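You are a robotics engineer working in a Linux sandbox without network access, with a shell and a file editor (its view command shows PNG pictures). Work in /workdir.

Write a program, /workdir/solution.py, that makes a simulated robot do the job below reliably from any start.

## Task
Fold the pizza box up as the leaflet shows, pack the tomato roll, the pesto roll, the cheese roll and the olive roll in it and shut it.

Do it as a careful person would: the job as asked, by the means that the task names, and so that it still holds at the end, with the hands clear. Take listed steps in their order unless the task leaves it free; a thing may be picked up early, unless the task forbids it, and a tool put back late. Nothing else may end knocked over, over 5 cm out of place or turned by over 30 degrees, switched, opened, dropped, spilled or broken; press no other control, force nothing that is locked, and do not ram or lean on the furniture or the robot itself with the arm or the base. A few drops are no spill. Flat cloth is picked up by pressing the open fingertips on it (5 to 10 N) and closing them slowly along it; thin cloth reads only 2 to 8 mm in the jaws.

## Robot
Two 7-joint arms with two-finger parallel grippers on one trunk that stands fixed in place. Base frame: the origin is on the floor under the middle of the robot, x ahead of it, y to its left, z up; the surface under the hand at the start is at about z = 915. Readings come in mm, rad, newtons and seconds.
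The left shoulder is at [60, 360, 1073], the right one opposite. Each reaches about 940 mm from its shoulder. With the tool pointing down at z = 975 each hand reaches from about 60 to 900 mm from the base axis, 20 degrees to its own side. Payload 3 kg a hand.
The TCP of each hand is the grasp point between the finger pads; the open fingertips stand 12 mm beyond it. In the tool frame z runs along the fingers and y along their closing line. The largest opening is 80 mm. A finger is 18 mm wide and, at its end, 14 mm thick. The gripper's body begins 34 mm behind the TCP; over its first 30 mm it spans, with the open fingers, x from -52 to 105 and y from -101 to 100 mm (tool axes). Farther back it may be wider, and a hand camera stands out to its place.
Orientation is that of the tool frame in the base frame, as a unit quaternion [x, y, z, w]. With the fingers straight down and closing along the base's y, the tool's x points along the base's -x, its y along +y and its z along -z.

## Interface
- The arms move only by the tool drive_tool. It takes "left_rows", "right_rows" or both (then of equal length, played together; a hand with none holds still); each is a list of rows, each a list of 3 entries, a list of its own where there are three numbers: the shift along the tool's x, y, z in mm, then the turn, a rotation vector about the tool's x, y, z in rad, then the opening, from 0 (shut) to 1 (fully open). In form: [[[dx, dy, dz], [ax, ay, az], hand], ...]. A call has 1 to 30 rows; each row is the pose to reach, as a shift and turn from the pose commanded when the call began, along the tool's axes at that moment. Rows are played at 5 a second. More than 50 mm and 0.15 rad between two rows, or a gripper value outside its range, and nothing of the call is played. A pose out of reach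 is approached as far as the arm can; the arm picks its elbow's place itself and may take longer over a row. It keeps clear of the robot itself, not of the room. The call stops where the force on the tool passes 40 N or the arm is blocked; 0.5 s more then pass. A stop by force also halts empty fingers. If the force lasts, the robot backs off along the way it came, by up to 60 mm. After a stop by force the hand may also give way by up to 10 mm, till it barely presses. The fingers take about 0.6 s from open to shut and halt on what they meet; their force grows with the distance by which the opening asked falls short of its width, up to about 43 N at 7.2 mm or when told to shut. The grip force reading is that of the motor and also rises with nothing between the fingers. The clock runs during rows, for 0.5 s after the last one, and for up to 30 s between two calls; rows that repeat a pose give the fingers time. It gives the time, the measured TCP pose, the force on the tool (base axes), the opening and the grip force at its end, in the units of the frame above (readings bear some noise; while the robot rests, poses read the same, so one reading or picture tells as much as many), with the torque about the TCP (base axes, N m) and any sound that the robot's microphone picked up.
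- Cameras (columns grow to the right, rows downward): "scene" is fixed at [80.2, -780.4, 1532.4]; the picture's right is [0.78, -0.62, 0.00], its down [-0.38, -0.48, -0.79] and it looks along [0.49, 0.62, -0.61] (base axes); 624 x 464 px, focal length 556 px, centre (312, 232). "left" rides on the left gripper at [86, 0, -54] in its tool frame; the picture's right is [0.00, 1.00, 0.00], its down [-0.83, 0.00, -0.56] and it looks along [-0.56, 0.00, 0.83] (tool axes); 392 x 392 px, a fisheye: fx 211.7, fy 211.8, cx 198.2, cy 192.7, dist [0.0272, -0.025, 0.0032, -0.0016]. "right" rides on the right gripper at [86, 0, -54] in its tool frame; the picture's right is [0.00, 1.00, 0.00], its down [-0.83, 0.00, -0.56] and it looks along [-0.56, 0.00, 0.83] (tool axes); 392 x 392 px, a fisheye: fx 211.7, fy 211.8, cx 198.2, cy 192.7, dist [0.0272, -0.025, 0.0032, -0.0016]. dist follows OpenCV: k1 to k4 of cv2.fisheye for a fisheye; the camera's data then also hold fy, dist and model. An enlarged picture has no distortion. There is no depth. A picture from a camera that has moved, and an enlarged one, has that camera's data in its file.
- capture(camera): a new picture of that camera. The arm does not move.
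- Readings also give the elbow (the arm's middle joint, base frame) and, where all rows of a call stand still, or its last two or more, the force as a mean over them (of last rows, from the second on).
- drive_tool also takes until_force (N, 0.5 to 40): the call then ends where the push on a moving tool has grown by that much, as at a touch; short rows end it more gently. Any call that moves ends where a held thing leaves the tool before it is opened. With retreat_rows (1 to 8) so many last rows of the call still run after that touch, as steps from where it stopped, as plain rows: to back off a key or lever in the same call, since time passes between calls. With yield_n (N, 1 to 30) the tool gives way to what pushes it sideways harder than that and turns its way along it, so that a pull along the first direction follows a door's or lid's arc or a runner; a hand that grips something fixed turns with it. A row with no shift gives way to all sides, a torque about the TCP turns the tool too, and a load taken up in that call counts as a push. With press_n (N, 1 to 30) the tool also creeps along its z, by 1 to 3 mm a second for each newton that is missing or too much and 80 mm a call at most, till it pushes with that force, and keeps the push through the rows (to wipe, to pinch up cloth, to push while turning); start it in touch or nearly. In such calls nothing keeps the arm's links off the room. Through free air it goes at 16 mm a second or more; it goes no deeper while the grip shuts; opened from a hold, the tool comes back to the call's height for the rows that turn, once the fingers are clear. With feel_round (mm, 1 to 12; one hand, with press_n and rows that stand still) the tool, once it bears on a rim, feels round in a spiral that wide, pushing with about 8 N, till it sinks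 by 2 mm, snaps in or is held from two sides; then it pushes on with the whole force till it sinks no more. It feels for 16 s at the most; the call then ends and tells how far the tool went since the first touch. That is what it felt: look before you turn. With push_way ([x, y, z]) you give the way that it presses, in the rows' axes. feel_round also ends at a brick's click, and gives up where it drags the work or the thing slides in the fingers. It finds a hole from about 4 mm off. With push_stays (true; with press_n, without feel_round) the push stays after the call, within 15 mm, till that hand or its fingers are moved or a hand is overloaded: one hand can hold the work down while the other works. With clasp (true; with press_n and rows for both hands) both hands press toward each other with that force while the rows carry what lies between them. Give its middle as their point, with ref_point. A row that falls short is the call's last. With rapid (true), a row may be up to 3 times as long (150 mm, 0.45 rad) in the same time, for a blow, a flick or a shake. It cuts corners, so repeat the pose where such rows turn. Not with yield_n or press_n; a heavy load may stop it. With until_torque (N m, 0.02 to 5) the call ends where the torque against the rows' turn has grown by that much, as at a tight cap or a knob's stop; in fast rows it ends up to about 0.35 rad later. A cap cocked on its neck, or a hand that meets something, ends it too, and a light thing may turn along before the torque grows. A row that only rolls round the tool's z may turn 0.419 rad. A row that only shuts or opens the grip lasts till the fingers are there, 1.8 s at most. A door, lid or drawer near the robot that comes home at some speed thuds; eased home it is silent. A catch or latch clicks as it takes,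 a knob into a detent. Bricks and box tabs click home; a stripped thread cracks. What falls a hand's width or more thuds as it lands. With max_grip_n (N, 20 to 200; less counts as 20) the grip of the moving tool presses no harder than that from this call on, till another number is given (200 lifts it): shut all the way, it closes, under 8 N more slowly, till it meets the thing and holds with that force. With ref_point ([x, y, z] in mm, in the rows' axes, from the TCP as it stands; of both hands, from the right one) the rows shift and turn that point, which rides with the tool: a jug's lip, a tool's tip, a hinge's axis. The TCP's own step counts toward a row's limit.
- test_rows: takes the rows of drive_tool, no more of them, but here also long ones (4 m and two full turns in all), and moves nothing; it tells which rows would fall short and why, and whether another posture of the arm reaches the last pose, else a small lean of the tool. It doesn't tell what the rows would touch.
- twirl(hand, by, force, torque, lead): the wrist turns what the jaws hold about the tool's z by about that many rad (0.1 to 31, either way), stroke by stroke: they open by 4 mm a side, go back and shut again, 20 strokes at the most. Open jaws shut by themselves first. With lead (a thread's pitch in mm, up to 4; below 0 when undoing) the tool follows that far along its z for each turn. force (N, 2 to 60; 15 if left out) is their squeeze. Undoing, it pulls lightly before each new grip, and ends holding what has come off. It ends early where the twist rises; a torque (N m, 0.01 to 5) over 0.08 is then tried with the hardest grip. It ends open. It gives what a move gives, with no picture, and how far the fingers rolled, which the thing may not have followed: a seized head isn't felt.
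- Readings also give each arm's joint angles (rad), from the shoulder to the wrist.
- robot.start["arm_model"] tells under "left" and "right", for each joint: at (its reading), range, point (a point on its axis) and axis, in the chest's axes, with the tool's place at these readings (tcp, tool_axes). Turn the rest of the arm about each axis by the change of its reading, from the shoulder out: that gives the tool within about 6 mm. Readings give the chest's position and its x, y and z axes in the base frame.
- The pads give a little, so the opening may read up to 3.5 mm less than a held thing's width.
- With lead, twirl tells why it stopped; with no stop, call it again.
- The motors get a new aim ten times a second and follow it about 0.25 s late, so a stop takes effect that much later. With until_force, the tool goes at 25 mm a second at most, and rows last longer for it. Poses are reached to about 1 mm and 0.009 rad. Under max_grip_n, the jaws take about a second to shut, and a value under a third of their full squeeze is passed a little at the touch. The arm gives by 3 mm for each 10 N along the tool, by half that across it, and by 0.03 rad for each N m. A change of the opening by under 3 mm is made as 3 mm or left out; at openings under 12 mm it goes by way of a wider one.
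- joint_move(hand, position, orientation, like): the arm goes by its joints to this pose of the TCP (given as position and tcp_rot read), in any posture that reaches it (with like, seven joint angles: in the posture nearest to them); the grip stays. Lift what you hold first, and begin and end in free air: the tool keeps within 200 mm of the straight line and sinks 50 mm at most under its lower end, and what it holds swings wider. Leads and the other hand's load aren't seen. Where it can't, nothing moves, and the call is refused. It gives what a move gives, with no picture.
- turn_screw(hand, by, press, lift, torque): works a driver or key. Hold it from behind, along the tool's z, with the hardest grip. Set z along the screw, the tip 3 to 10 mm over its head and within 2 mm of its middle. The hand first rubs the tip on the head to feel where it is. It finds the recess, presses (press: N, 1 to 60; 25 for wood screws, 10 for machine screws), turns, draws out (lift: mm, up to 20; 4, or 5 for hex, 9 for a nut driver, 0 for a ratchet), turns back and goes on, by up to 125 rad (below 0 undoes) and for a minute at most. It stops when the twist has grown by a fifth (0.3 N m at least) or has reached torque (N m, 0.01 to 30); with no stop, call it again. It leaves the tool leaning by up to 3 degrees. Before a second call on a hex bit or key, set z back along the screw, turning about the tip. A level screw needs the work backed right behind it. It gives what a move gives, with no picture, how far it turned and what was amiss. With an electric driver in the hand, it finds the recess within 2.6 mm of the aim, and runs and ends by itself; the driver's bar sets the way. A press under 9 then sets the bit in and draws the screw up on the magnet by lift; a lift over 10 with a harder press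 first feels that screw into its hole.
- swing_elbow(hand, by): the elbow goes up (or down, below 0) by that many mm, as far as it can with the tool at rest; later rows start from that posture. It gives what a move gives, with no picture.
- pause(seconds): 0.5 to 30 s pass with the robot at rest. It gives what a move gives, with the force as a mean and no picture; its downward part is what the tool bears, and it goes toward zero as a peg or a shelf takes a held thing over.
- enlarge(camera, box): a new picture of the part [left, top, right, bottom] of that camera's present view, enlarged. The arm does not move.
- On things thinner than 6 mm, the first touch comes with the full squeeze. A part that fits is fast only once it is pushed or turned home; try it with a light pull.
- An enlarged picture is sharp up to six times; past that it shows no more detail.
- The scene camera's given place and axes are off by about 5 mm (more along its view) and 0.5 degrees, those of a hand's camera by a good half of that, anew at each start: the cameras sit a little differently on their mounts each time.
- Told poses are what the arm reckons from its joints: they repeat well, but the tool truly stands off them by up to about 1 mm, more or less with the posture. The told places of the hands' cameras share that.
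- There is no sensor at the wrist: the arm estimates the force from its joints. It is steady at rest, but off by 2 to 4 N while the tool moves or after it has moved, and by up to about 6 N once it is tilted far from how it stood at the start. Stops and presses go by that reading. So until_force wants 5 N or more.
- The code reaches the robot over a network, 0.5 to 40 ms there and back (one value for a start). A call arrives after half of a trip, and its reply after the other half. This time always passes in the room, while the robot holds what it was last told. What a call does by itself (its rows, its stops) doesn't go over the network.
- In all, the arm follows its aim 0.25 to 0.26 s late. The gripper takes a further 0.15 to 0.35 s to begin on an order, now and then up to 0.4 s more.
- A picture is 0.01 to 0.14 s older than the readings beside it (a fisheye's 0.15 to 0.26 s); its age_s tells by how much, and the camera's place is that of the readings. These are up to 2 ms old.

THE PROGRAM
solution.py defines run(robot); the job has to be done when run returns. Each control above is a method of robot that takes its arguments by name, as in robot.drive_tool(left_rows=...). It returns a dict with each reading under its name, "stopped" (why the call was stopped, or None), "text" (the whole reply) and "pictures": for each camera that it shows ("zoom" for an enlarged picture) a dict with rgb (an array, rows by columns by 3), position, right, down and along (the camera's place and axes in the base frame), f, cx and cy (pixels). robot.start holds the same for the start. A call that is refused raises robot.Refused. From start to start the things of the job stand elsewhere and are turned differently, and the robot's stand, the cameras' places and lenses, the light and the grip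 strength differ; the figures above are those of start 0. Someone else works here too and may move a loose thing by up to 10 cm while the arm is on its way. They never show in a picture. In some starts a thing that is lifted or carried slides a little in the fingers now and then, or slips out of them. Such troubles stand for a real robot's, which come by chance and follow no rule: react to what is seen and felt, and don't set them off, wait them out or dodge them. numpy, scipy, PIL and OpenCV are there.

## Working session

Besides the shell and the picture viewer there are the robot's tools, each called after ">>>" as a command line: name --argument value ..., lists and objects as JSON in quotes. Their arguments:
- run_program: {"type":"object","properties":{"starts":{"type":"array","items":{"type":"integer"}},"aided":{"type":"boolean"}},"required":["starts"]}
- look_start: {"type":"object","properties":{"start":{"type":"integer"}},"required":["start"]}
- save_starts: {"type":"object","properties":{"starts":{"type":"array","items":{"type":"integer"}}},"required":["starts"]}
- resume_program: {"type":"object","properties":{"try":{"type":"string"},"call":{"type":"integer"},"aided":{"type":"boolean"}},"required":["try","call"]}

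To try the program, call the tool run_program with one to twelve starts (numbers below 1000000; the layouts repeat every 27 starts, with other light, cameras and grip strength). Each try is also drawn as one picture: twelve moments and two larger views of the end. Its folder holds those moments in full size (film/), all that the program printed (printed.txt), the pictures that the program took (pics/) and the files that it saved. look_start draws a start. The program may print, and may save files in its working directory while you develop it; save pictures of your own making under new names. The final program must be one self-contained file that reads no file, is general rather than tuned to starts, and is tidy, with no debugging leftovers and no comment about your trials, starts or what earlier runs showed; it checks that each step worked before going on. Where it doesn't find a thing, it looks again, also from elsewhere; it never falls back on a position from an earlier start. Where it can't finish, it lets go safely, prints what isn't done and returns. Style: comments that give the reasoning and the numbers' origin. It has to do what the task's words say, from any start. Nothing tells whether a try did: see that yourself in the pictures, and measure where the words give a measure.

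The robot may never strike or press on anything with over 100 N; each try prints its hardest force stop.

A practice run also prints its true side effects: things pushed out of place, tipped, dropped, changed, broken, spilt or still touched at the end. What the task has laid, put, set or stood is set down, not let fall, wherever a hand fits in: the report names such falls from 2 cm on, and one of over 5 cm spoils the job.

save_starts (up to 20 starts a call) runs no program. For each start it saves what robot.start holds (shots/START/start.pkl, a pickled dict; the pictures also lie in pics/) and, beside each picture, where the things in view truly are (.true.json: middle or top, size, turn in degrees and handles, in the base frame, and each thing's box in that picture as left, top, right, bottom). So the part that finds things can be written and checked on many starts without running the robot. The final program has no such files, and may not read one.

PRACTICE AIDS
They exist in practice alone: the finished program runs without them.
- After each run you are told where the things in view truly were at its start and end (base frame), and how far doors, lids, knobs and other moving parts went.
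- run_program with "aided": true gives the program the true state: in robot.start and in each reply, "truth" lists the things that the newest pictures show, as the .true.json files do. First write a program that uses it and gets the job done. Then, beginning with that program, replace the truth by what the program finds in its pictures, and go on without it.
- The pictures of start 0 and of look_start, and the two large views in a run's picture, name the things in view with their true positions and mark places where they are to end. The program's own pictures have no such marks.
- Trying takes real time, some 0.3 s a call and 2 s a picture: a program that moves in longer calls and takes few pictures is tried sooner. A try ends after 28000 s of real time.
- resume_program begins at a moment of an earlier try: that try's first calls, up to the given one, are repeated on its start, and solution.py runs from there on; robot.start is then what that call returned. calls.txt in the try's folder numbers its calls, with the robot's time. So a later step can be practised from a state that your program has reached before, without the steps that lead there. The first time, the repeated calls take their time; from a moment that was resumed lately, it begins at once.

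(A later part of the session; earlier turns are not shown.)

View /workdir/pics/s.png

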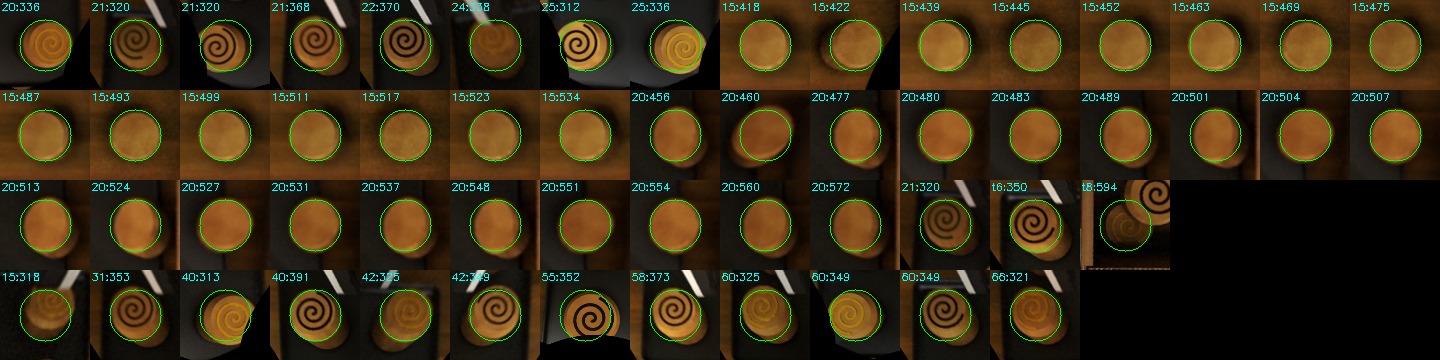

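```bash
cd /workdir && ls -la . src dev bak | head -150
```

```text
.:
total 152
drwxr-xr-x   9 agent agent  4096 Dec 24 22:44 .
drwxr-xr-x  22 root  root   4096 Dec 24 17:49 ..
drwxr-xr-x  10 agent agent  4096 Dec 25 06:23 bak
drwxr-xr-x   2 agent agent  4096 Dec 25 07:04 dev
-rw-r--r--   1 agent agent  1108 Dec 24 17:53 geo.py
drwxr-xr-x   2 agent agent  4096 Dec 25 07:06 pics
drwxr-xr-x 167 agent agent  4096 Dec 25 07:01 runs
drwxr-xr-x  29 agent agent  4096 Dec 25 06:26 shots
-rw-r--r--   1 agent agent 96933 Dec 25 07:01 solution.py
drwxr-xr-x   2 agent agent  4096 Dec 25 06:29 src
drwxr-xr-x   3 agent agent  4096 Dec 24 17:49 start0

bak:
total 128
drwxr-xr-x 10 agent agent  4096 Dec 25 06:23 .
drwxr-xr-x  9 agent agent  4096 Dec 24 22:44 ..
-rw-r--r--  1 agent agent 86965 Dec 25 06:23 solution_087_clean.py
drwxr-xr-x  2 agent agent  4096 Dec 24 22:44 src_051
drwxr-xr-x  2 agent agent  4096 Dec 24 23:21 src_053
drwxr-xr-x  2 agent agent  4096 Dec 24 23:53 src_054
drwxr-xr-x  2 agent agent  4096 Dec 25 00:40 src_059
drwxr-xr-x  2 agent agent  4096 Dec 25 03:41 src_076
drwxr-xr-x  2 agent agent  4096 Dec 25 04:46 src_081
drwxr-xr-x  2 agent agent  4096 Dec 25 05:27 src_085
drwxr-xr-x  2 agent agent  4096 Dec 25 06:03 src_086

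dev:
total 324
drwxr-xr-x 2 agent agent 4096 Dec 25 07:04 .
drwxr-xr-x 9 agent agent 4096 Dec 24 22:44 ..
-rw-r--r-- 1 agent agent  546 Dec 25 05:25 cd.py
-rw-r--r-- 1 agent agent 1248 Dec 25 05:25 col.py
-rw-r--r-- 1 agent agent 7442 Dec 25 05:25 dbg.py
-rw-r--r-- 1 agent agent 1191 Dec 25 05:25 dry.py
-rw-r--r-- 1 agent agent 3468 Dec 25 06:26 dry2.py
-rw-r--r-- 1 agent agent  814 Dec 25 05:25 e1.py
-rw-r--r-- 1 agent agent 1224 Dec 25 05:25 e10.py
-rw-r--r-- 1 agent agent 1531 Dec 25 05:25 e11.py
-rw-r--r-- 1 agent agent 2126 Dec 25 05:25 e12.py
-rw-r--r-- 1 agent agent  987 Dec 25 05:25 e13.py
-rw-r--r-- 1 agent agent 1546 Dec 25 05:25 e14.py
-rw-r--r-- 1 agent agent 1000 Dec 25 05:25 e15.py
-rw-r--r-- 1 agent agent  109 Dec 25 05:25 e16.py
-rw-r--r-- 1 agent agent  151 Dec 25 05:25 e17.py
-rw-r--r-- 1 agent agent  394 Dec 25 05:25 e18.py
-rw-r--r-- 1 agent agent  347 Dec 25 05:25 e19.py
-rw-r--r-- 1 agent agent 1471 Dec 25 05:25 e2.py
-rw-r--r-- 1 agent agent  291 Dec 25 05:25 e20.py
-rw-r--r-- 1 agent agent  361 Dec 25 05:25 e21.py
-rw-r--r-- 1 agent agent  473 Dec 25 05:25 e21d.py
-rw-r--r-- 1 agent agent  232 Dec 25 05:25 e22.py
-rw-r--r-- 1 agent agent 1253 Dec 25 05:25 e23.py
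-rw-r--r-- 1 agent agent 1348 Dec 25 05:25 e24.py
-rw-r--r-- 1 agent agent  918 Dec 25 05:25 e3.py
-rw-r--r-- 1 agent agent  691 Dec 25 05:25 e4.py
-rw-r--r-- 1 agent agent 1243 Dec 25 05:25 e5.py
-rw-r--r-- 1 agent agent 1391 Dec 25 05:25 e6.py
-rw-r--r-- 1 agent agent 1147 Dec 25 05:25 e7.py
-rw-r--r-- 1 agent agent 1134 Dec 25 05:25 e8.py
-rw-r--r-- 1 agent agent 1134 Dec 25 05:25 e9.py
-rw-r--r-- 1 agent agent 1903 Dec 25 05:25 ears.py
-rw-r--r-- 1 agent agent 1188 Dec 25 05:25 ears2.py
-rw-r--r-- 1 agent agent 1936 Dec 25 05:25 ears3.py
-rw-r--r-- 1 agent agent  372 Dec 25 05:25 ed.py
-rw-r--r-- 1 agent agent 5880 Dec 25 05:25 fake.py
-rw-r--r-- 1 agent agent  606 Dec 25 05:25 grid.py
-rw-r--r-- 1 agent agent  261 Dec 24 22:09 l.sh
-rwxr-xr-x 1 agent agent  280 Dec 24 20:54 lg.sh
-rw-r--r-- 1 agent agent 4666 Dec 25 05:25 lib0.py
-rw-r--r-- 1 agent agent  895 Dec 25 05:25 mk.py
-rw-r--r-- 1 agent agent 1530 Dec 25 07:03 plain.py
-rw-r--r-- 1 agent agent 1271 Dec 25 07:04 plain2.py
-rw-r--r-- 1 agent agent 1514 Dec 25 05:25 rect.py
-rw-r--r-- 1 agent agent 2287 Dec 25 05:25 refit.py
-rw-r--r-- 1 agent agent 2025 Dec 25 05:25 refit2.py
-rw-r--r-- 1 agent agent 1114 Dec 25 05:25 refit3.py
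-rw-r--r-- 1 agent agent 1093 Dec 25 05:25 refit4.py
-rw-r--r-- 1 agent agent  715 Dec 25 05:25 refit4s.py
-rw-r--r-- 1 agent agent  332 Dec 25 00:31 ro.sh
-rw-r--r-- 1 agent agent  914 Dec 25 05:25 rolls.py
-rw-r--r-- 1 agent agent 1869 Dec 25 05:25 rolls2.py
-rw-r--r-- 1 agent agent 6470 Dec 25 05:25 s2.py
-rw-r--r-- 1 agent agent 7705 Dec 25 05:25 s3.py
-rw-r--r-- 1 agent agent 1065 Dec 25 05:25 sheet.py
-rw-r--r-- 1 agent agent  408 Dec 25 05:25 show.py
-rw-r--r-- 1 agent agent 1151 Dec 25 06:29 slip.py
-rw-r--r-- 1 agent agent 6155 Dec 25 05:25 steps.py
-rw-r--r-- 1 agent agent 1955 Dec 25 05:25 sum.py
-rw-r--r-- 1 agent agent  977 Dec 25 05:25 t1.py
-rw-r--r-- 1 agent agent 1046 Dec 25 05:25 t2.py
-rw-r--r-- 1 agent agent 1039 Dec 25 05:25 t3.py
-rw-r--r-- 1 agent agent  447 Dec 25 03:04 tr.sh
-rw-r--r-- 1 agent agent 1224 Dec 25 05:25 tv.py
-rw-r--r-- 1 agent agent 1149 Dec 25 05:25 wings.py
-rw-r--r-- 1 agent agent 1598 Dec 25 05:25 x1.py
-rw-r--r-- 1 agent agent  119 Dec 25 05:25 x2.py
-rw-r--r-- 1 agent agent 2458 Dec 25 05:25 x3.py
-rw-r--r-- 1 agent agent 1667 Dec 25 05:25 x4.py
-rw-r--r-- 1 agent agent 2596 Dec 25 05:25 x5.py
-rw-r--r-- 1 agent agent  216 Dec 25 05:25 x6.py
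-rw-r--r-- 1 agent agent 1681 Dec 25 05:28 x7.py
-rw-r--r-- 1 agent agent 1256 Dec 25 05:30 x8.py
-rw-r--r-- 1 agent agent 1639 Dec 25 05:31 x9.py

src:
total 104
drwxr-xr-x 2 agent agent  4096 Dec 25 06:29 .
drwxr-xr-x 9 agent agent  4096 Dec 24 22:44 ..
-rw-r--r-- 1 agent agent  5976 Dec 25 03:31 a_model.py
-rw-r--r-- 1 agent agent 12552 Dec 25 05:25 b_vision.py
-rw-r--r-- 1 agent agent  3677 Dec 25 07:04 c_things.py
-rw-r--r-- 1 agent agent  7781 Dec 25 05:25 d_arms.py
-rw-r--r-- 1 agent agent 10030 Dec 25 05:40 e_poses.py
-rw-r--r-- 1 agent agent 47710 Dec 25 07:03 f_job.py
```

```bash
cd /workdir && wc -l src/*.py && awk 'length>100 {print FILENAME": "FNR": "length}' src/*.py && diff -r bak/src_086 src
```

```text
  152 src/a_model.py
  248 src/b_vision.py
   68 src/c_things.py
  156 src/d_arms.py
  220 src/e_poses.py
  903 src/f_job.py
 1747 total
src/c_things.py: 54: 103
diff -r bak/src_086/c_things.py src/c_things.py
39c39
<     """The rolls within `reach` of a spot (u, v), the plainest first.  Dough has nearly the colour
---
>     """The rolls within `reach` of a spot (u, v), the clearest first.  Dough has nearly the colour
41c41,42
<     the picture's fine pattern is about 0.6 on a roll and at most 0.3 anywhere else."""
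---
>     the picture's fine pattern is about 0.6 on a roll and at most 0.3 anywhere else.  A roll that
>     has fallen on its face shows less exactly, as a disc a quarter brighter than all around it."""
52c53,60
<     match = np.hypot(mean(pattern, np.cos(phase)), mean(pattern, np.sin(phase)))
---
>     def off_centre(image, radius):
>         return np.array([np.roll(image, np.int32(radius * ray(a)), (0, 1)) for a in range(0, 360, 15)])
> 
>     spiral = np.hypot(mean(pattern, np.cos(phase)), mean(pattern, np.sin(phase)))
>     spiral /= np.sqrt(np.abs(mean(pattern ** 2)) + 1e-5)
>     smooth = cv2.GaussianBlur(yellow, (0, 0), 1.5)
>     step = np.percentile(off_centre(smooth, ROLL - 4) - off_centre(smooth, ROLL + 4), 15, axis=0)
>     match = np.maximum(spiral, (step > 0.25) * (0.36 + step / 100))
55c63
<     match *= (odd < 0.25) * (mean(seen) > 0.99) / np.sqrt(np.abs(mean(pattern ** 2)) + 1e-5)
---
>     match *= (odd < 0.25) * (mean(seen) > 0.99)
diff -r bak/src_086/f_job.py src/f_job.py
281,282c281,282
<     def hold_near_side(self, hand, v, slant):
<         """The shutting fingers stand the folded side up at 80 degrees."""
---
>     def hold_near_side(self, hand, v, slant, deeper=0):
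>         """The shutting fingers stand the folded side up at 80 degrees; then they may go deeper."""
293a294,296
>         if deeper:
>             low = low.shifted(*deeper * low.axes[:, 2])
>             self.move(**{hand: [low.opened(22)]}, step=5)
295c298
<         self.move(**{hand: [grip.opened(0).shifted(z=3)]})    # the rising side has lifted the pads
---
>         self.move(**{hand: [low.opened(0).shifted(z=8)]})    # the rising side has lifted the pads
419c422
<                    right=[side_grip("right", 80, 58, -25, 0), side_grip("right", 80, -45, -5, 0),
---
>                    right=[side_grip("right", 80, 58, -25, 0), side_grip("right", 80, -45, 9, 0),
431,432c434,436
<         """Stand the box on its front wall at 55 degrees; that then keeps about 24.  The pads
<         bear only 0.35 N m, so for this the side is held near the front."""
---
>         """Stand the box on its front wall at 57 degrees; that then keeps about 24.  The pads
>         bear only 0.35 N m, so for this the side is held near the front, and so deep that the
>         palm stops it if it twists in them."""
435c439
<         self.hold_near_side("right", -45, -5)
---
>         self.hold_near_side("right", -45, 9, deeper=12)
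437,438c441
<         way = [self.level.turned(X, a, FRONT_CREASE).shifted(z=min(1, a / 20))
<                for a in span(0, 55, 5)]
---
>         way = [self.level.turned(X, a, FRONT_CREASE) for a in span(0, 57, 5)]
516c519
<         self.slide(118, 365, OVER_BACK, left=[front_grip(0)], depths=(60, 250),
---
>         self.slide(118, 480, OVER_BACK, left=[front_grip(0)], depths=(60, 250),
638c641
<         def effort(hand, spot, place):
---
>         def effort(hand, spot, place):    # the right arm has to cross the open lid, so it is second
640c643
<             return (hand == "right") + strain(hand, self.box, poses)
---
>             return 4 * (hand == "right") + strain(hand, self.box, poses)
660c663
<         self.move(**{hand: [over_roll(spot, heading, lean).shifted(z=170)]})
---
>         self.move(**{hand: [self.within_room(hand, over_roll(spot, heading, lean).shifted(z=170))]})
```

```bash
cd /workdir && cat src/c_things.py && sed -n 1,330p src/f_job.py
```

```text
def find_counter(view, around):
    """The counter's front edge near a place, as a frame on it whose u points out over the
    drop; None unless it shows along 25 cm.  Wood has little blue; floor and doors are grey."""
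    cell, best = 2.0, (125, None)
    us, vs = np.arange(-150, 420, cell), np.arange(-450, 450, cell)
    for yaw in span(172, 188, 0.5):
        line = Frame(around.x, around.y, yaw)
        rgb, seen = view.from_above(line, us, vs, 0.0)
        grey = np.clip((view.hue(rgb)[..., 1] + 0.8) / 0.5, 0, 1)
        rise = ((grey[4:] - grey[:-4]) * (seen[4:] & seen[:-4])).sum(1)
        rise = np.convolve(rise, [0.25, 0.5, 0.25], "same")
        if rise.max() > best[0]:
            best = (rise.max(), line.moved(us[rise.argmax() + 2], 0))
    return best[1]


def free_run(view, counter, start, way):
    """How far along the counter's edge, from v = start, the 23 cm behind that edge are bare
    wood: the v of the first thing in the way, or of the end of what the view shows."""
    vs = start + way * np.arange(0, 260, 4.0)
    rgb, seen = view.from_above(counter, np.arange(-230, -14, 4.0), vs, 0.0)
    foreign = (view.hue(cv2.blur(rgb, (3, 3)))[..., 1] > -0.42) & seen
    blocked = cv2.erode(foreign.astype(np.uint8), np.ones((3, 3))).any(0) | (seen.mean(0) < 0.5)
    return vs[blocked.argmax() if blocked.any() else -1] - 4 * way


# Hue of each roll's top, filling and dough together, in the order that the task lists them.
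FILLINGS = {"tomato": (-0.55, -0.80), "pesto": (-0.30, -0.88),
            "cheese": (-0.37, -1.15), "olive": (-0.39, -0.77)}
ROLL = 26.0    # a roll's radius; it is 20 mm high


class Roll(NamedTuple):
    spot: np.ndarray
    hue: np.ndarray


def find_rolls(view, frame, around, reach):
    """The rolls within `reach` of a spot (u, v), the clearest first.  Dough has nearly the colour
    of the wood, so a roll is told by its filling: a spiral of 7.7 mm pitch.  Its correlation with
    the picture's fine pattern is about 0.6 on a roll and at most 0.3 anywhere else.  A roll that
    has fallen on its face shows less exactly, as a disc a quarter brighter than all around it."""
    grid = np.arange(-reach - 17, reach + 18.0)
    rgb, seen = view.from_above(frame.moved(*around), grid, grid, 23.5)    # the tops' height
    yellow = np.log(np.maximum(rgb @ np.float32([1, 1, -1]), 0) + 20)    # shows the cheese best
    pattern = cv2.GaussianBlur(yellow, (0, 0), 1.3) - cv2.GaussianBlur(yellow, (0, 0), 2)
    x, y = np.mgrid[-17:18, -17:18]
    disc, phase = np.hypot(x, y) < 17, 2 * np.pi * np.hypot(x, y) / 7.7 - np.arctan2(y, x)

    def mean(image, weight=1):
        return cv2.filter2D(np.float32(image), -1, np.float32(weight * disc / disc.sum()))

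    def off_centre(image, radius):
        return np.array([np.roll(image, np.int32(radius * ray(a)), (0, 1)) for a in range(0, 360, 15)])

    spiral = np.hypot(mean(pattern, np.cos(phase)), mean(pattern, np.sin(phase)))
    spiral /= np.sqrt(np.abs(mean(pattern ** 2)) + 1e-5)
    smooth = cv2.GaussianBlur(yellow, (0, 0), 1.5)
    step = np.percentile(off_centre(smooth, ROLL - 4) - off_centre(smooth, ROLL + 4), 15, axis=0)
    match = np.maximum(spiral, (step > 0.25) * (0.36 + step / 100))
    hue, rolls = view.hue(mean(rgb)), []
    odd = np.min([np.linalg.norm(hue - known, axis=-1) for known in FILLINGS.values()], axis=0)
    match *= (odd < 0.25) * (mean(seen) > 0.99)
    while match.max() > 0.36:
        i, j = np.unravel_index(match.argmax(), match.shape)
        rolls.append(Roll(np.add(around, [grid[i], grid[j]]), hue[i, j]))
        match[np.hypot(*np.meshgrid(grid - grid[i], grid - grid[j], indexing="ij")) < 44] = 0
    return rolls
# ------------------------------------------------------------------------------- the job

NEAR_SIDE, FAR_SIDE = ("side", NEAR), ("side", FAR)
OTHER = {"left": "right", "right": "left"}
TRIES = 4    # of each step
# Wall cabinets hang from 530 mm up, with handles 245 mm behind the counter's edge.  The wrist ends
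# 300 mm above the fingertips, so these stay under HEADROOM unless they are within FORECOURT.
HEADROOM, FORECOURT = 215, 165
# Viewpoints: the hand, its camera's u and v, its height and its heading.  Each shows the panel
# in work against the counter and keeps clear of the hand that holds the box.
OVER_BLANK = ("right", 70, 120, 270, 0)
OVER_FAR_SIDE = ("right", 0, 110, 225, 30)
OVER_NEAR_SIDE = ("right", 80, 170, 225, 0)
ASIDE = ("right", 30, 260, 230, 0)
OVER_FRONT = ("left", 50, -170, 230, -30)
OVER_BACK = ("right", 60, 200, 250, 30)
OVER_LID = ("right", 70, 240, 260, 20)
OVER_FLAP = ("right", 70, 295, 260, 25)
OVER_RAISED_LID = ("right", 120, 180, 340, 0)
OVER_INSIDE = ("right", 60, 20, 260, 0)


class Job:
    def __init__(self, robot):
        self.robot, self.arms = robot, Arms(robot)
        self.troubles = (Trouble, robot.Refused)
        self.cameras = {hand: Camera.of(robot.start["pictures"][hand]) for hand in SHOULDERS}
        # The box's frame.  Till it is seen, this only centres the search.
        self.box = Frame(*self.arms.aim["right"].tip[:2], 180).moved(-80, 0)
        self.angles = {}       # its creases, as far as they are known
        self.unsure = {}       # those that the next look has to measure
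        self.counter = None    # a frame on the counter's edge
        self.room = {}         # v in that frame where the free counter ends, at FRONT and BACK
        self.holder = None     # the hand that holds the box
        self.level = None      # while it tips the box, its pose from before
        self.packed = []       # the spots of the rolls that lie well in the box
        self.astray = []       # and of those that lie elsewhere in it

    def move(self, **orders):
        return self.arms.move(self.box, **orders)

    def at(self, hand):
        return self.arms.pose(hand, self.box)

    # -- looking

    def depth(self, u, v):
        """How far a spot lies behind the counter's edge."""
        return -self.counter.from_room(self.box.to_room([u, v, 0]))[0]

    def within_room(self, hand, pose):
        """That pose, or the nearest one that the arm reaches and the cabinets allow."""
        if pose.tip[2] > HEADROOM and self.counter:
            pose = pose.shifted(max(0, self.depth(*pose.tip[:2]) - FORECOURT))
        elif pose.tip[2] > HEADROOM:
            pose = pose.shifted(z=HEADROOM - pose.tip[2])
        inward = 10 * unit(self.box.from_room(SHOULDERS[hand]) - pose.tip)[:2]
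        while stretch(hand, self.box, pose) > STRETCH[1] - 5:
            pose = pose.shifted(*inward)
        while stretch(hand, self.box, pose) < STRETCH[0] + 5:
            pose = pose.shifted(*-inward)
        return pose

    def overlook(self, hand, u, v, height=270, heading=0):
        """A pose with the camera over (u, v), from where it sees 18 degrees back and 48 ahead."""
        tip = np.array([u, v, height]) - down(heading) @ CAMERA
        return self.within_room(hand, Pose(tip, down(heading), OPEN))

    def rest(self, hand):
        """Out of the other hand's way.  From any heading that the hand has had, the short way
        round to this one stays within the wrist's range."""
        v, heading = (400, 30) if hand == "right" else (-500, -30)
        out = [70, v] - self.box.from_room(SHOULDERS[hand])[:2]
        spot = [70, v] - unit(out) * max(0, np.linalg.norm(out) - UPRIGHT)
        pose = self.within_room(hand, Pose(np.r_[spot, 264], down(heading), OPEN))
        self.move(**{hand: [pose]}, may_stop=SHORT)
        if self.arms.is_wound(hand):
            with suppress(self.robot.Refused):
                self.arms.unwind(hand)

    def look(self, hand, pose):
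        """A picture from there, once the arm has settled: pictures are a quarter second old."""
        self.move(**{hand: [pose]}, hold=2, may_stop=SHORT)
        self.arms.settle(hand)
        return View(self.robot.capture(camera=hand)["pictures"][hand], self.cameras[hand])

    def expect(self, name, angle, otherwise=None):
        """A crease is about to be worked; the next look tells what has come of it."""
        self.unsure[name] = otherwise or self.angles.get(name, 0)
        self.angles[name] = angle

    def fit(self, view, anywhere=False):
        """Take the box's place and its unsure creases from a view, if it shows them well."""
        ears = [name for name in self.unsure if name[0] == "ear"]
        others = {name: angle for name, angle in self.unsure.items() if name not in ears}
        fit = match_box(view, self.box, self.angles, others)
        if anywhere or fit.share < 0.75:    # it may have been moved
            reach, yaws = (320, span(-176, 180, 4)) if anywhere else (120, span(-32, 32, 4))
            guess = search_box(view, self.box, self.angles, reach, yaws)
            fit = max(fit, match_box(view, guess, self.angles, others), key=lambda f: f.share)
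        # A holding hand and the box's own shade hide up to half of the contour.
        if fit.share < 0.45 or fit.doubt > (2.5 if view.mount.any() else 8):
            return False
        self.box, self.angles, self.unsure = fit.frame, fit.angles, {}
        for name in ears + [name for name in others if name[0] == "wing" and fit.angles[name] > 50]:
            self.angles[name] = gauge_flutes(view, self.box, self.angles, name)
        return True

    def locate(self, hand, u, v, height, heading):
        """Find the box from that viewpoint, or else from higher up or farther out."""
        for du, dz, anywhere in (0, 0, False), (-30, 40, False), (60, 60, True):
            view = self.look(hand, self.overlook(hand, u + du, v, height + dz, heading))
            if self.fit(view, anywhere):
                return view
        raise Trouble("the box doesn't show in the shape and place that it should have")

    def stands(self, name, least, viewpoint):
        """Whether a look shows that crease at this angle or more."""
        self.locate(*viewpoint)
        return self.angles.get(name, 0) >= least

    def calibrate(self, hand, viewpoints):
        """The camera sits some 3 mm off its told place, which is more than the folds allow.
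        Views of the flat blank with the hand turned between them tell the two apart."""
        views = [self.locate(hand, *viewpoint) for viewpoint in viewpoints]
        fit = fit_box(views, self.box, {}, calibrate=True)
        if fit.share < 0.8 or fit.doubt > 1.5 or np.any(np.abs(fit.mount) > 5 * MOUNT_ERROR):
            raise Trouble(f"the {hand} camera's views of the blank don't agree")
        self.cameras[hand].mount[:], self.box = fit.mount, fit.frame
        return views

    def survey(self):
        """Find the blank and the counter's edge."""
        def views():
            for hand in "right", "left":
                yield View(self.robot.start["pictures"][hand], self.cameras[hand])
            for u, v in (120, 0), (120, 200), (0, 100), (120, -150):
                yield self.look("right", self.overlook("right", u, v, 280))

        self.move(right=[self.within_room("right", self.at("right"))])
        if not any(self.fit(view, anywhere=True) for view in views()):
            raise Trouble("no flat pizza box is to be seen")
        if abs(wrap(self.box.yaw - 180)) > 60:
            raise Trouble("the blank doesn't lie with its lid to the right")
        self.calibrate("right", [(70, 30, 280, -10), (0, 170, 280, 80), (90, 130, 280, 0)])
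        for u in 130, 220, 310, 60:
            self.counter = find_counter(self.look("right", self.overlook("right", u, 60)), self.box)
            if self.counter:
                return
        raise Trouble("the counter's edge isn't to be seen")

    def measure_room(self):
        """How far the counter is free beyond the blank's two ends."""
        views = {BACK: self.look("right", self.overlook("right", 30, 350)),
                 FRONT: self.calibrate("left", [(70, -90, 250, 15), (20, -170, 250, -70)])[0]}
        for way, end in (BACK, 365), (FRONT, -207):
            start = self.counter.from_room(self.box.to_room([0, end, 0]))[1]
            self.room[way] = free_run(views[way], self.counter, start, way)

    # -- bringing the blank to the counter's edge

    def drag_blank(self, u, v):
        """Press on the base and draw it along by (u, v) in the counter's axes.  The fingers
        creep by a third, so a stroke is 100 mm at most, and up to 25 mm are added to it."""
        way = self.box.axes.T @ self.counter.axes @ [u, v, 0] * min(1, 100 / np.hypot(u, v))
        goal = self.box.moved(*way[:2])
        way *= 1 + min(0.4, 25 / np.linalg.norm(way))
        press = Pose(np.array([0, 20, 4]) - 0.2 * way, down(), OPEN)
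        self.move(right=[press.shifted(z=50), press.shifted(z=7)], step=30)
        self.move(right=[press], step=3)
        self.move(right=[press], hold=4, press_n=10, push_stays=True)
        self.move(right=[press.shifted(*way)], step=10, press_n=10)
        self.move(right=[press.shifted(*way).shifted(z=50)])
        self.box = goal

    def square_blank(self, skew):
        """A pressed blank won't turn, so two fingertips push back the end that is nearer the
        robot.  It then turns about a point on the other side of its centre of weight, at
        158 mm (its radius of gyration) squared over the push's arm."""
        edge, v, gap = (WING + FLAP, 240, 56) if skew < 0 else (134, -78, 66)
        pivot = np.array([0, BALANCE - 158 ** 2 / (v - BALANCE), 0])
        push = Pose([edge + HALF, v, MID], down(), gap)
        self.move(right=[push.shifted(10, z=60), push.shifted(10, z=10)], step=30)
        self.move(right=[push.shifted(10)], step=3)
        self.move(right=[push.turned(Z, -a, pivot) for a in span(0, skew, 2)], step=5,
                  until_force=12, may_stop=TOUCHED)    # a fingertip may catch on the counter
        end = self.at("right")
        self.move(right=[end.shifted(5, z=3), end.shifted(5, z=60)], step=30)
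        self.box = self.box.moved(0, pivot[1], -skew).moved(0, -pivot[1])

    def overhang(self):
        """How far the near crease stands out over the drop, where the left hand is to grip."""
        return -self.depth(SIDE, -65)

    def bring_to_edge(self):
        """A flat card can't be pinched off the counter, so its near side has to overhang: with
        the crease 10 mm out.  A skew blank stays farther in till it is turned."""
        along = self.counter.from_room(self.box.to_room([0, BALANCE, 0]))[1]
        for _ in range(12):
            view = self.locate(*OVER_BLANK)
            if self.counter.from_room(view.place()[0])[0] < 5:    # else the counter's front shows
                self.counter = find_counter(view, self.box) or self.counter
            skew = wrap(self.box.yaw - self.counter.yaw)
            square = abs(skew) < 3.5
            u, v, _ = self.counter.from_room(self.box.to_room([0, BALANCE, 0]))
            u, v = 10 - (self.overhang() if square else u + SIDE + 1.2 * abs(skew)), along - v
            if np.hypot(u, v / 2) > (6 if square else 45):
                self.drag_blank(u, v)
            elif not square:
                self.square_blank(skew)
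            else:
                return
        raise Trouble("the blank hasn't come to the counter's edge")

    # -- holding the box and moving it about

    def grasp(self, hand, pose, layers):
        """Shut the fingers and check that so many layers of card are between them.  Jaws that
        stick on the way are opened a little and shut once more."""
        for _ in range(3):
            self.move(**{hand: [pose.opened(0)]}, hold=3, may_stop=GAVE_WAY)
            width = self.arms.width(hand)
            if -2 < width - 2 * MID * layers < 1:
                return
            self.move(**{hand: [pose.opened(max(12, width + 10))]}, hold=1)
        raise Trouble(f"the {hand} hand has shut to {width} mm on {layers} layers of card")

    def let_go(self):
        """A side that is held upright springs out by 20 degrees and would take the box along
        unless the hand opens wide."""
        hand, self.holder, self.level = self.holder, None, None
        if hand:
            springs = self.angles.get(NEAR_SIDE, 0) > 40 and self.angles.get("front", 0) < 75
            grip = self.at(hand).opened(56 if springs else 34)
            self.move(**{hand: [grip]}, hold=3)
            self.move(**{hand: [grip.shifted(*-60 * grip.axes[:, 2])]})
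            if springs:
                self.expect(NEAR_SIDE, 56)

    def level_grip(self, v, depth, angle, back=0):
        """The left hand on a panel that overhangs, or `back` mm short of it.  The farther right
        that lies, the more the hand has to slant to keep off the other arm."""
        grip = side_grip("left", angle, v, np.clip((45 + v - self.box.y) / 14, 6, 24), 28, depth)
        return grip.shifted(*-back * grip.axes[:, 2])

    def halfway(self, grip):
        """Clear of the box, halfway between pointing down and lying level for that grip."""
        return self.within_room("left", Pose([180, -170, 200], turn(Y, -45) @ grip.axes, grip.gap))

    def come_level(self, grip):
        for pose in self.halfway(grip), grip:
            self.move(left=[pose])
            self.arms.raise_elbow("left")

    def take_overhang(self, press):
        """The left hand takes the overhanging near side by its faces.  The right one presses
        the blank down at `press`, so that the closing fingers can't shove it, and stays there."""
        grip = partial(self.level_grip, -65, 24, self.angles.get(NEAR_SIDE, 0))
        self.rest("left")
        self.bring_to_edge()
        self.come_level(grip(56))
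        self.locate(*OVER_BLANK)
        if abs(self.overhang() - 10) > 9:
            raise Trouble("the blank has been moved")
        self.move(right=[Pose([-40, 110, 150], down(90), 0), press.shifted(z=50),
                         press.shifted(z=9)])
        self.move(right=[press], step=4)
        self.move(right=[press], hold=3, press_n=20, push_stays=True)
        self.move(left=[grip(56), grip()], step=15)
        self.grasp("left", grip(), 1)
        self.holder = "left"

    def stop_pressing(self):
        self.move(right=[self.at("right").shifted(z=55), Pose([-40, 110, 170], down(90), OPEN)])

    def hold_overhang(self):
        if not self.holder:
            self.take_overhang(Pose([-40, 200, 6], down(180), 0))
            self.stop_pressing()

    def hold_near_side(self, hand, v, slant, deeper=0):
        """The shutting fingers stand the folded side up at 80 degrees; then they may go deeper."""
        if self.holder == hand and abs(self.at(hand).tip[1] - v) < 20:
            return
        changing = self.holder == hand
        self.let_go()
        if not changing:
            self.locate(*(OVER_FRONT if hand == "right" else OVER_NEAR_SIDE))
        grip = side_grip(hand, 80, v, slant, 66)
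        low = grip.shifted(z=-5)
        self.move(**{hand: [grip.shifted(*-60 * grip.axes[:, 2])]})
        self.move(**{hand: [low]}, step=20)
        self.move(**{hand: [low.opened(gap) for gap in span(56, 14, 6)]}, may_stop=GAVE_WAY)
        if deeper:
            low = low.shifted(*deeper * low.axes[:, 2])
            self.move(**{hand: [low.opened(22)]}, step=5)
        self.grasp(hand, low, 1)
        self.move(**{hand: [low.opened(0).shifted(z=8)]})    # the rising side has lifted the pads
        self.holder, self.angles[NEAR_SIDE] = hand, 80
        self.unsure.pop(NEAR_SIDE, None)

    def hold_front_wall(self):
        if self.holder != "left":
            self.let_go()
            self.move(left=[front_grip(32, 75)], hold=2)
            self.move(left=[front_grip(32)], step=20)
            self.grasp("left", front_grip(0), 3)
            self.holder = "left"

    def tipped(self, *angles):
        """The holding hand's poses with the box tipped onto its front, which lifts the lid."""
        self.level = self.level or self.at(self.holder)
        return [self.level.turned(X, a, FRONT_CREASE - MID * (Y + Z)) for a in angles]

    def slide(self, front, back, viewpoint, left=(), right=(), depths=(60, 270)):
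        """The holding hand slides the box to where it is square to the counter's edge, has `front`
        and `back` mm free either side of its middle and the hands reach these poses.  Of such
        places it takes the nearest one that has the near wall just on the counter."""
        def cost(place):
            u, v, _ = self.counter.from_room(place.to_room([0, 0, 0]))
            strains = strain("left", place, left) + strain("right", place, right)
            return abs(u + 90) + 0.7 * abs(v - here) + 20 * strains

        here = self.counter.from_room(self.box.to_room([0, 0, 0]))[1]
        first = self.room[FRONT] + front
        place = min((self.counter.moved(-depth, along) for depth in span(*depths, 10)
                     for along in span(first, max(first, self.room[BACK] - back), 8)), key=cost)
        if np.hypot(place.x - self.box.x, place.y - self.box.y) > 9:
            self.arms.move(place, **{self.holder: [self.at(self.holder)]}, step=20, swing=0.05)
            self.box = place
```

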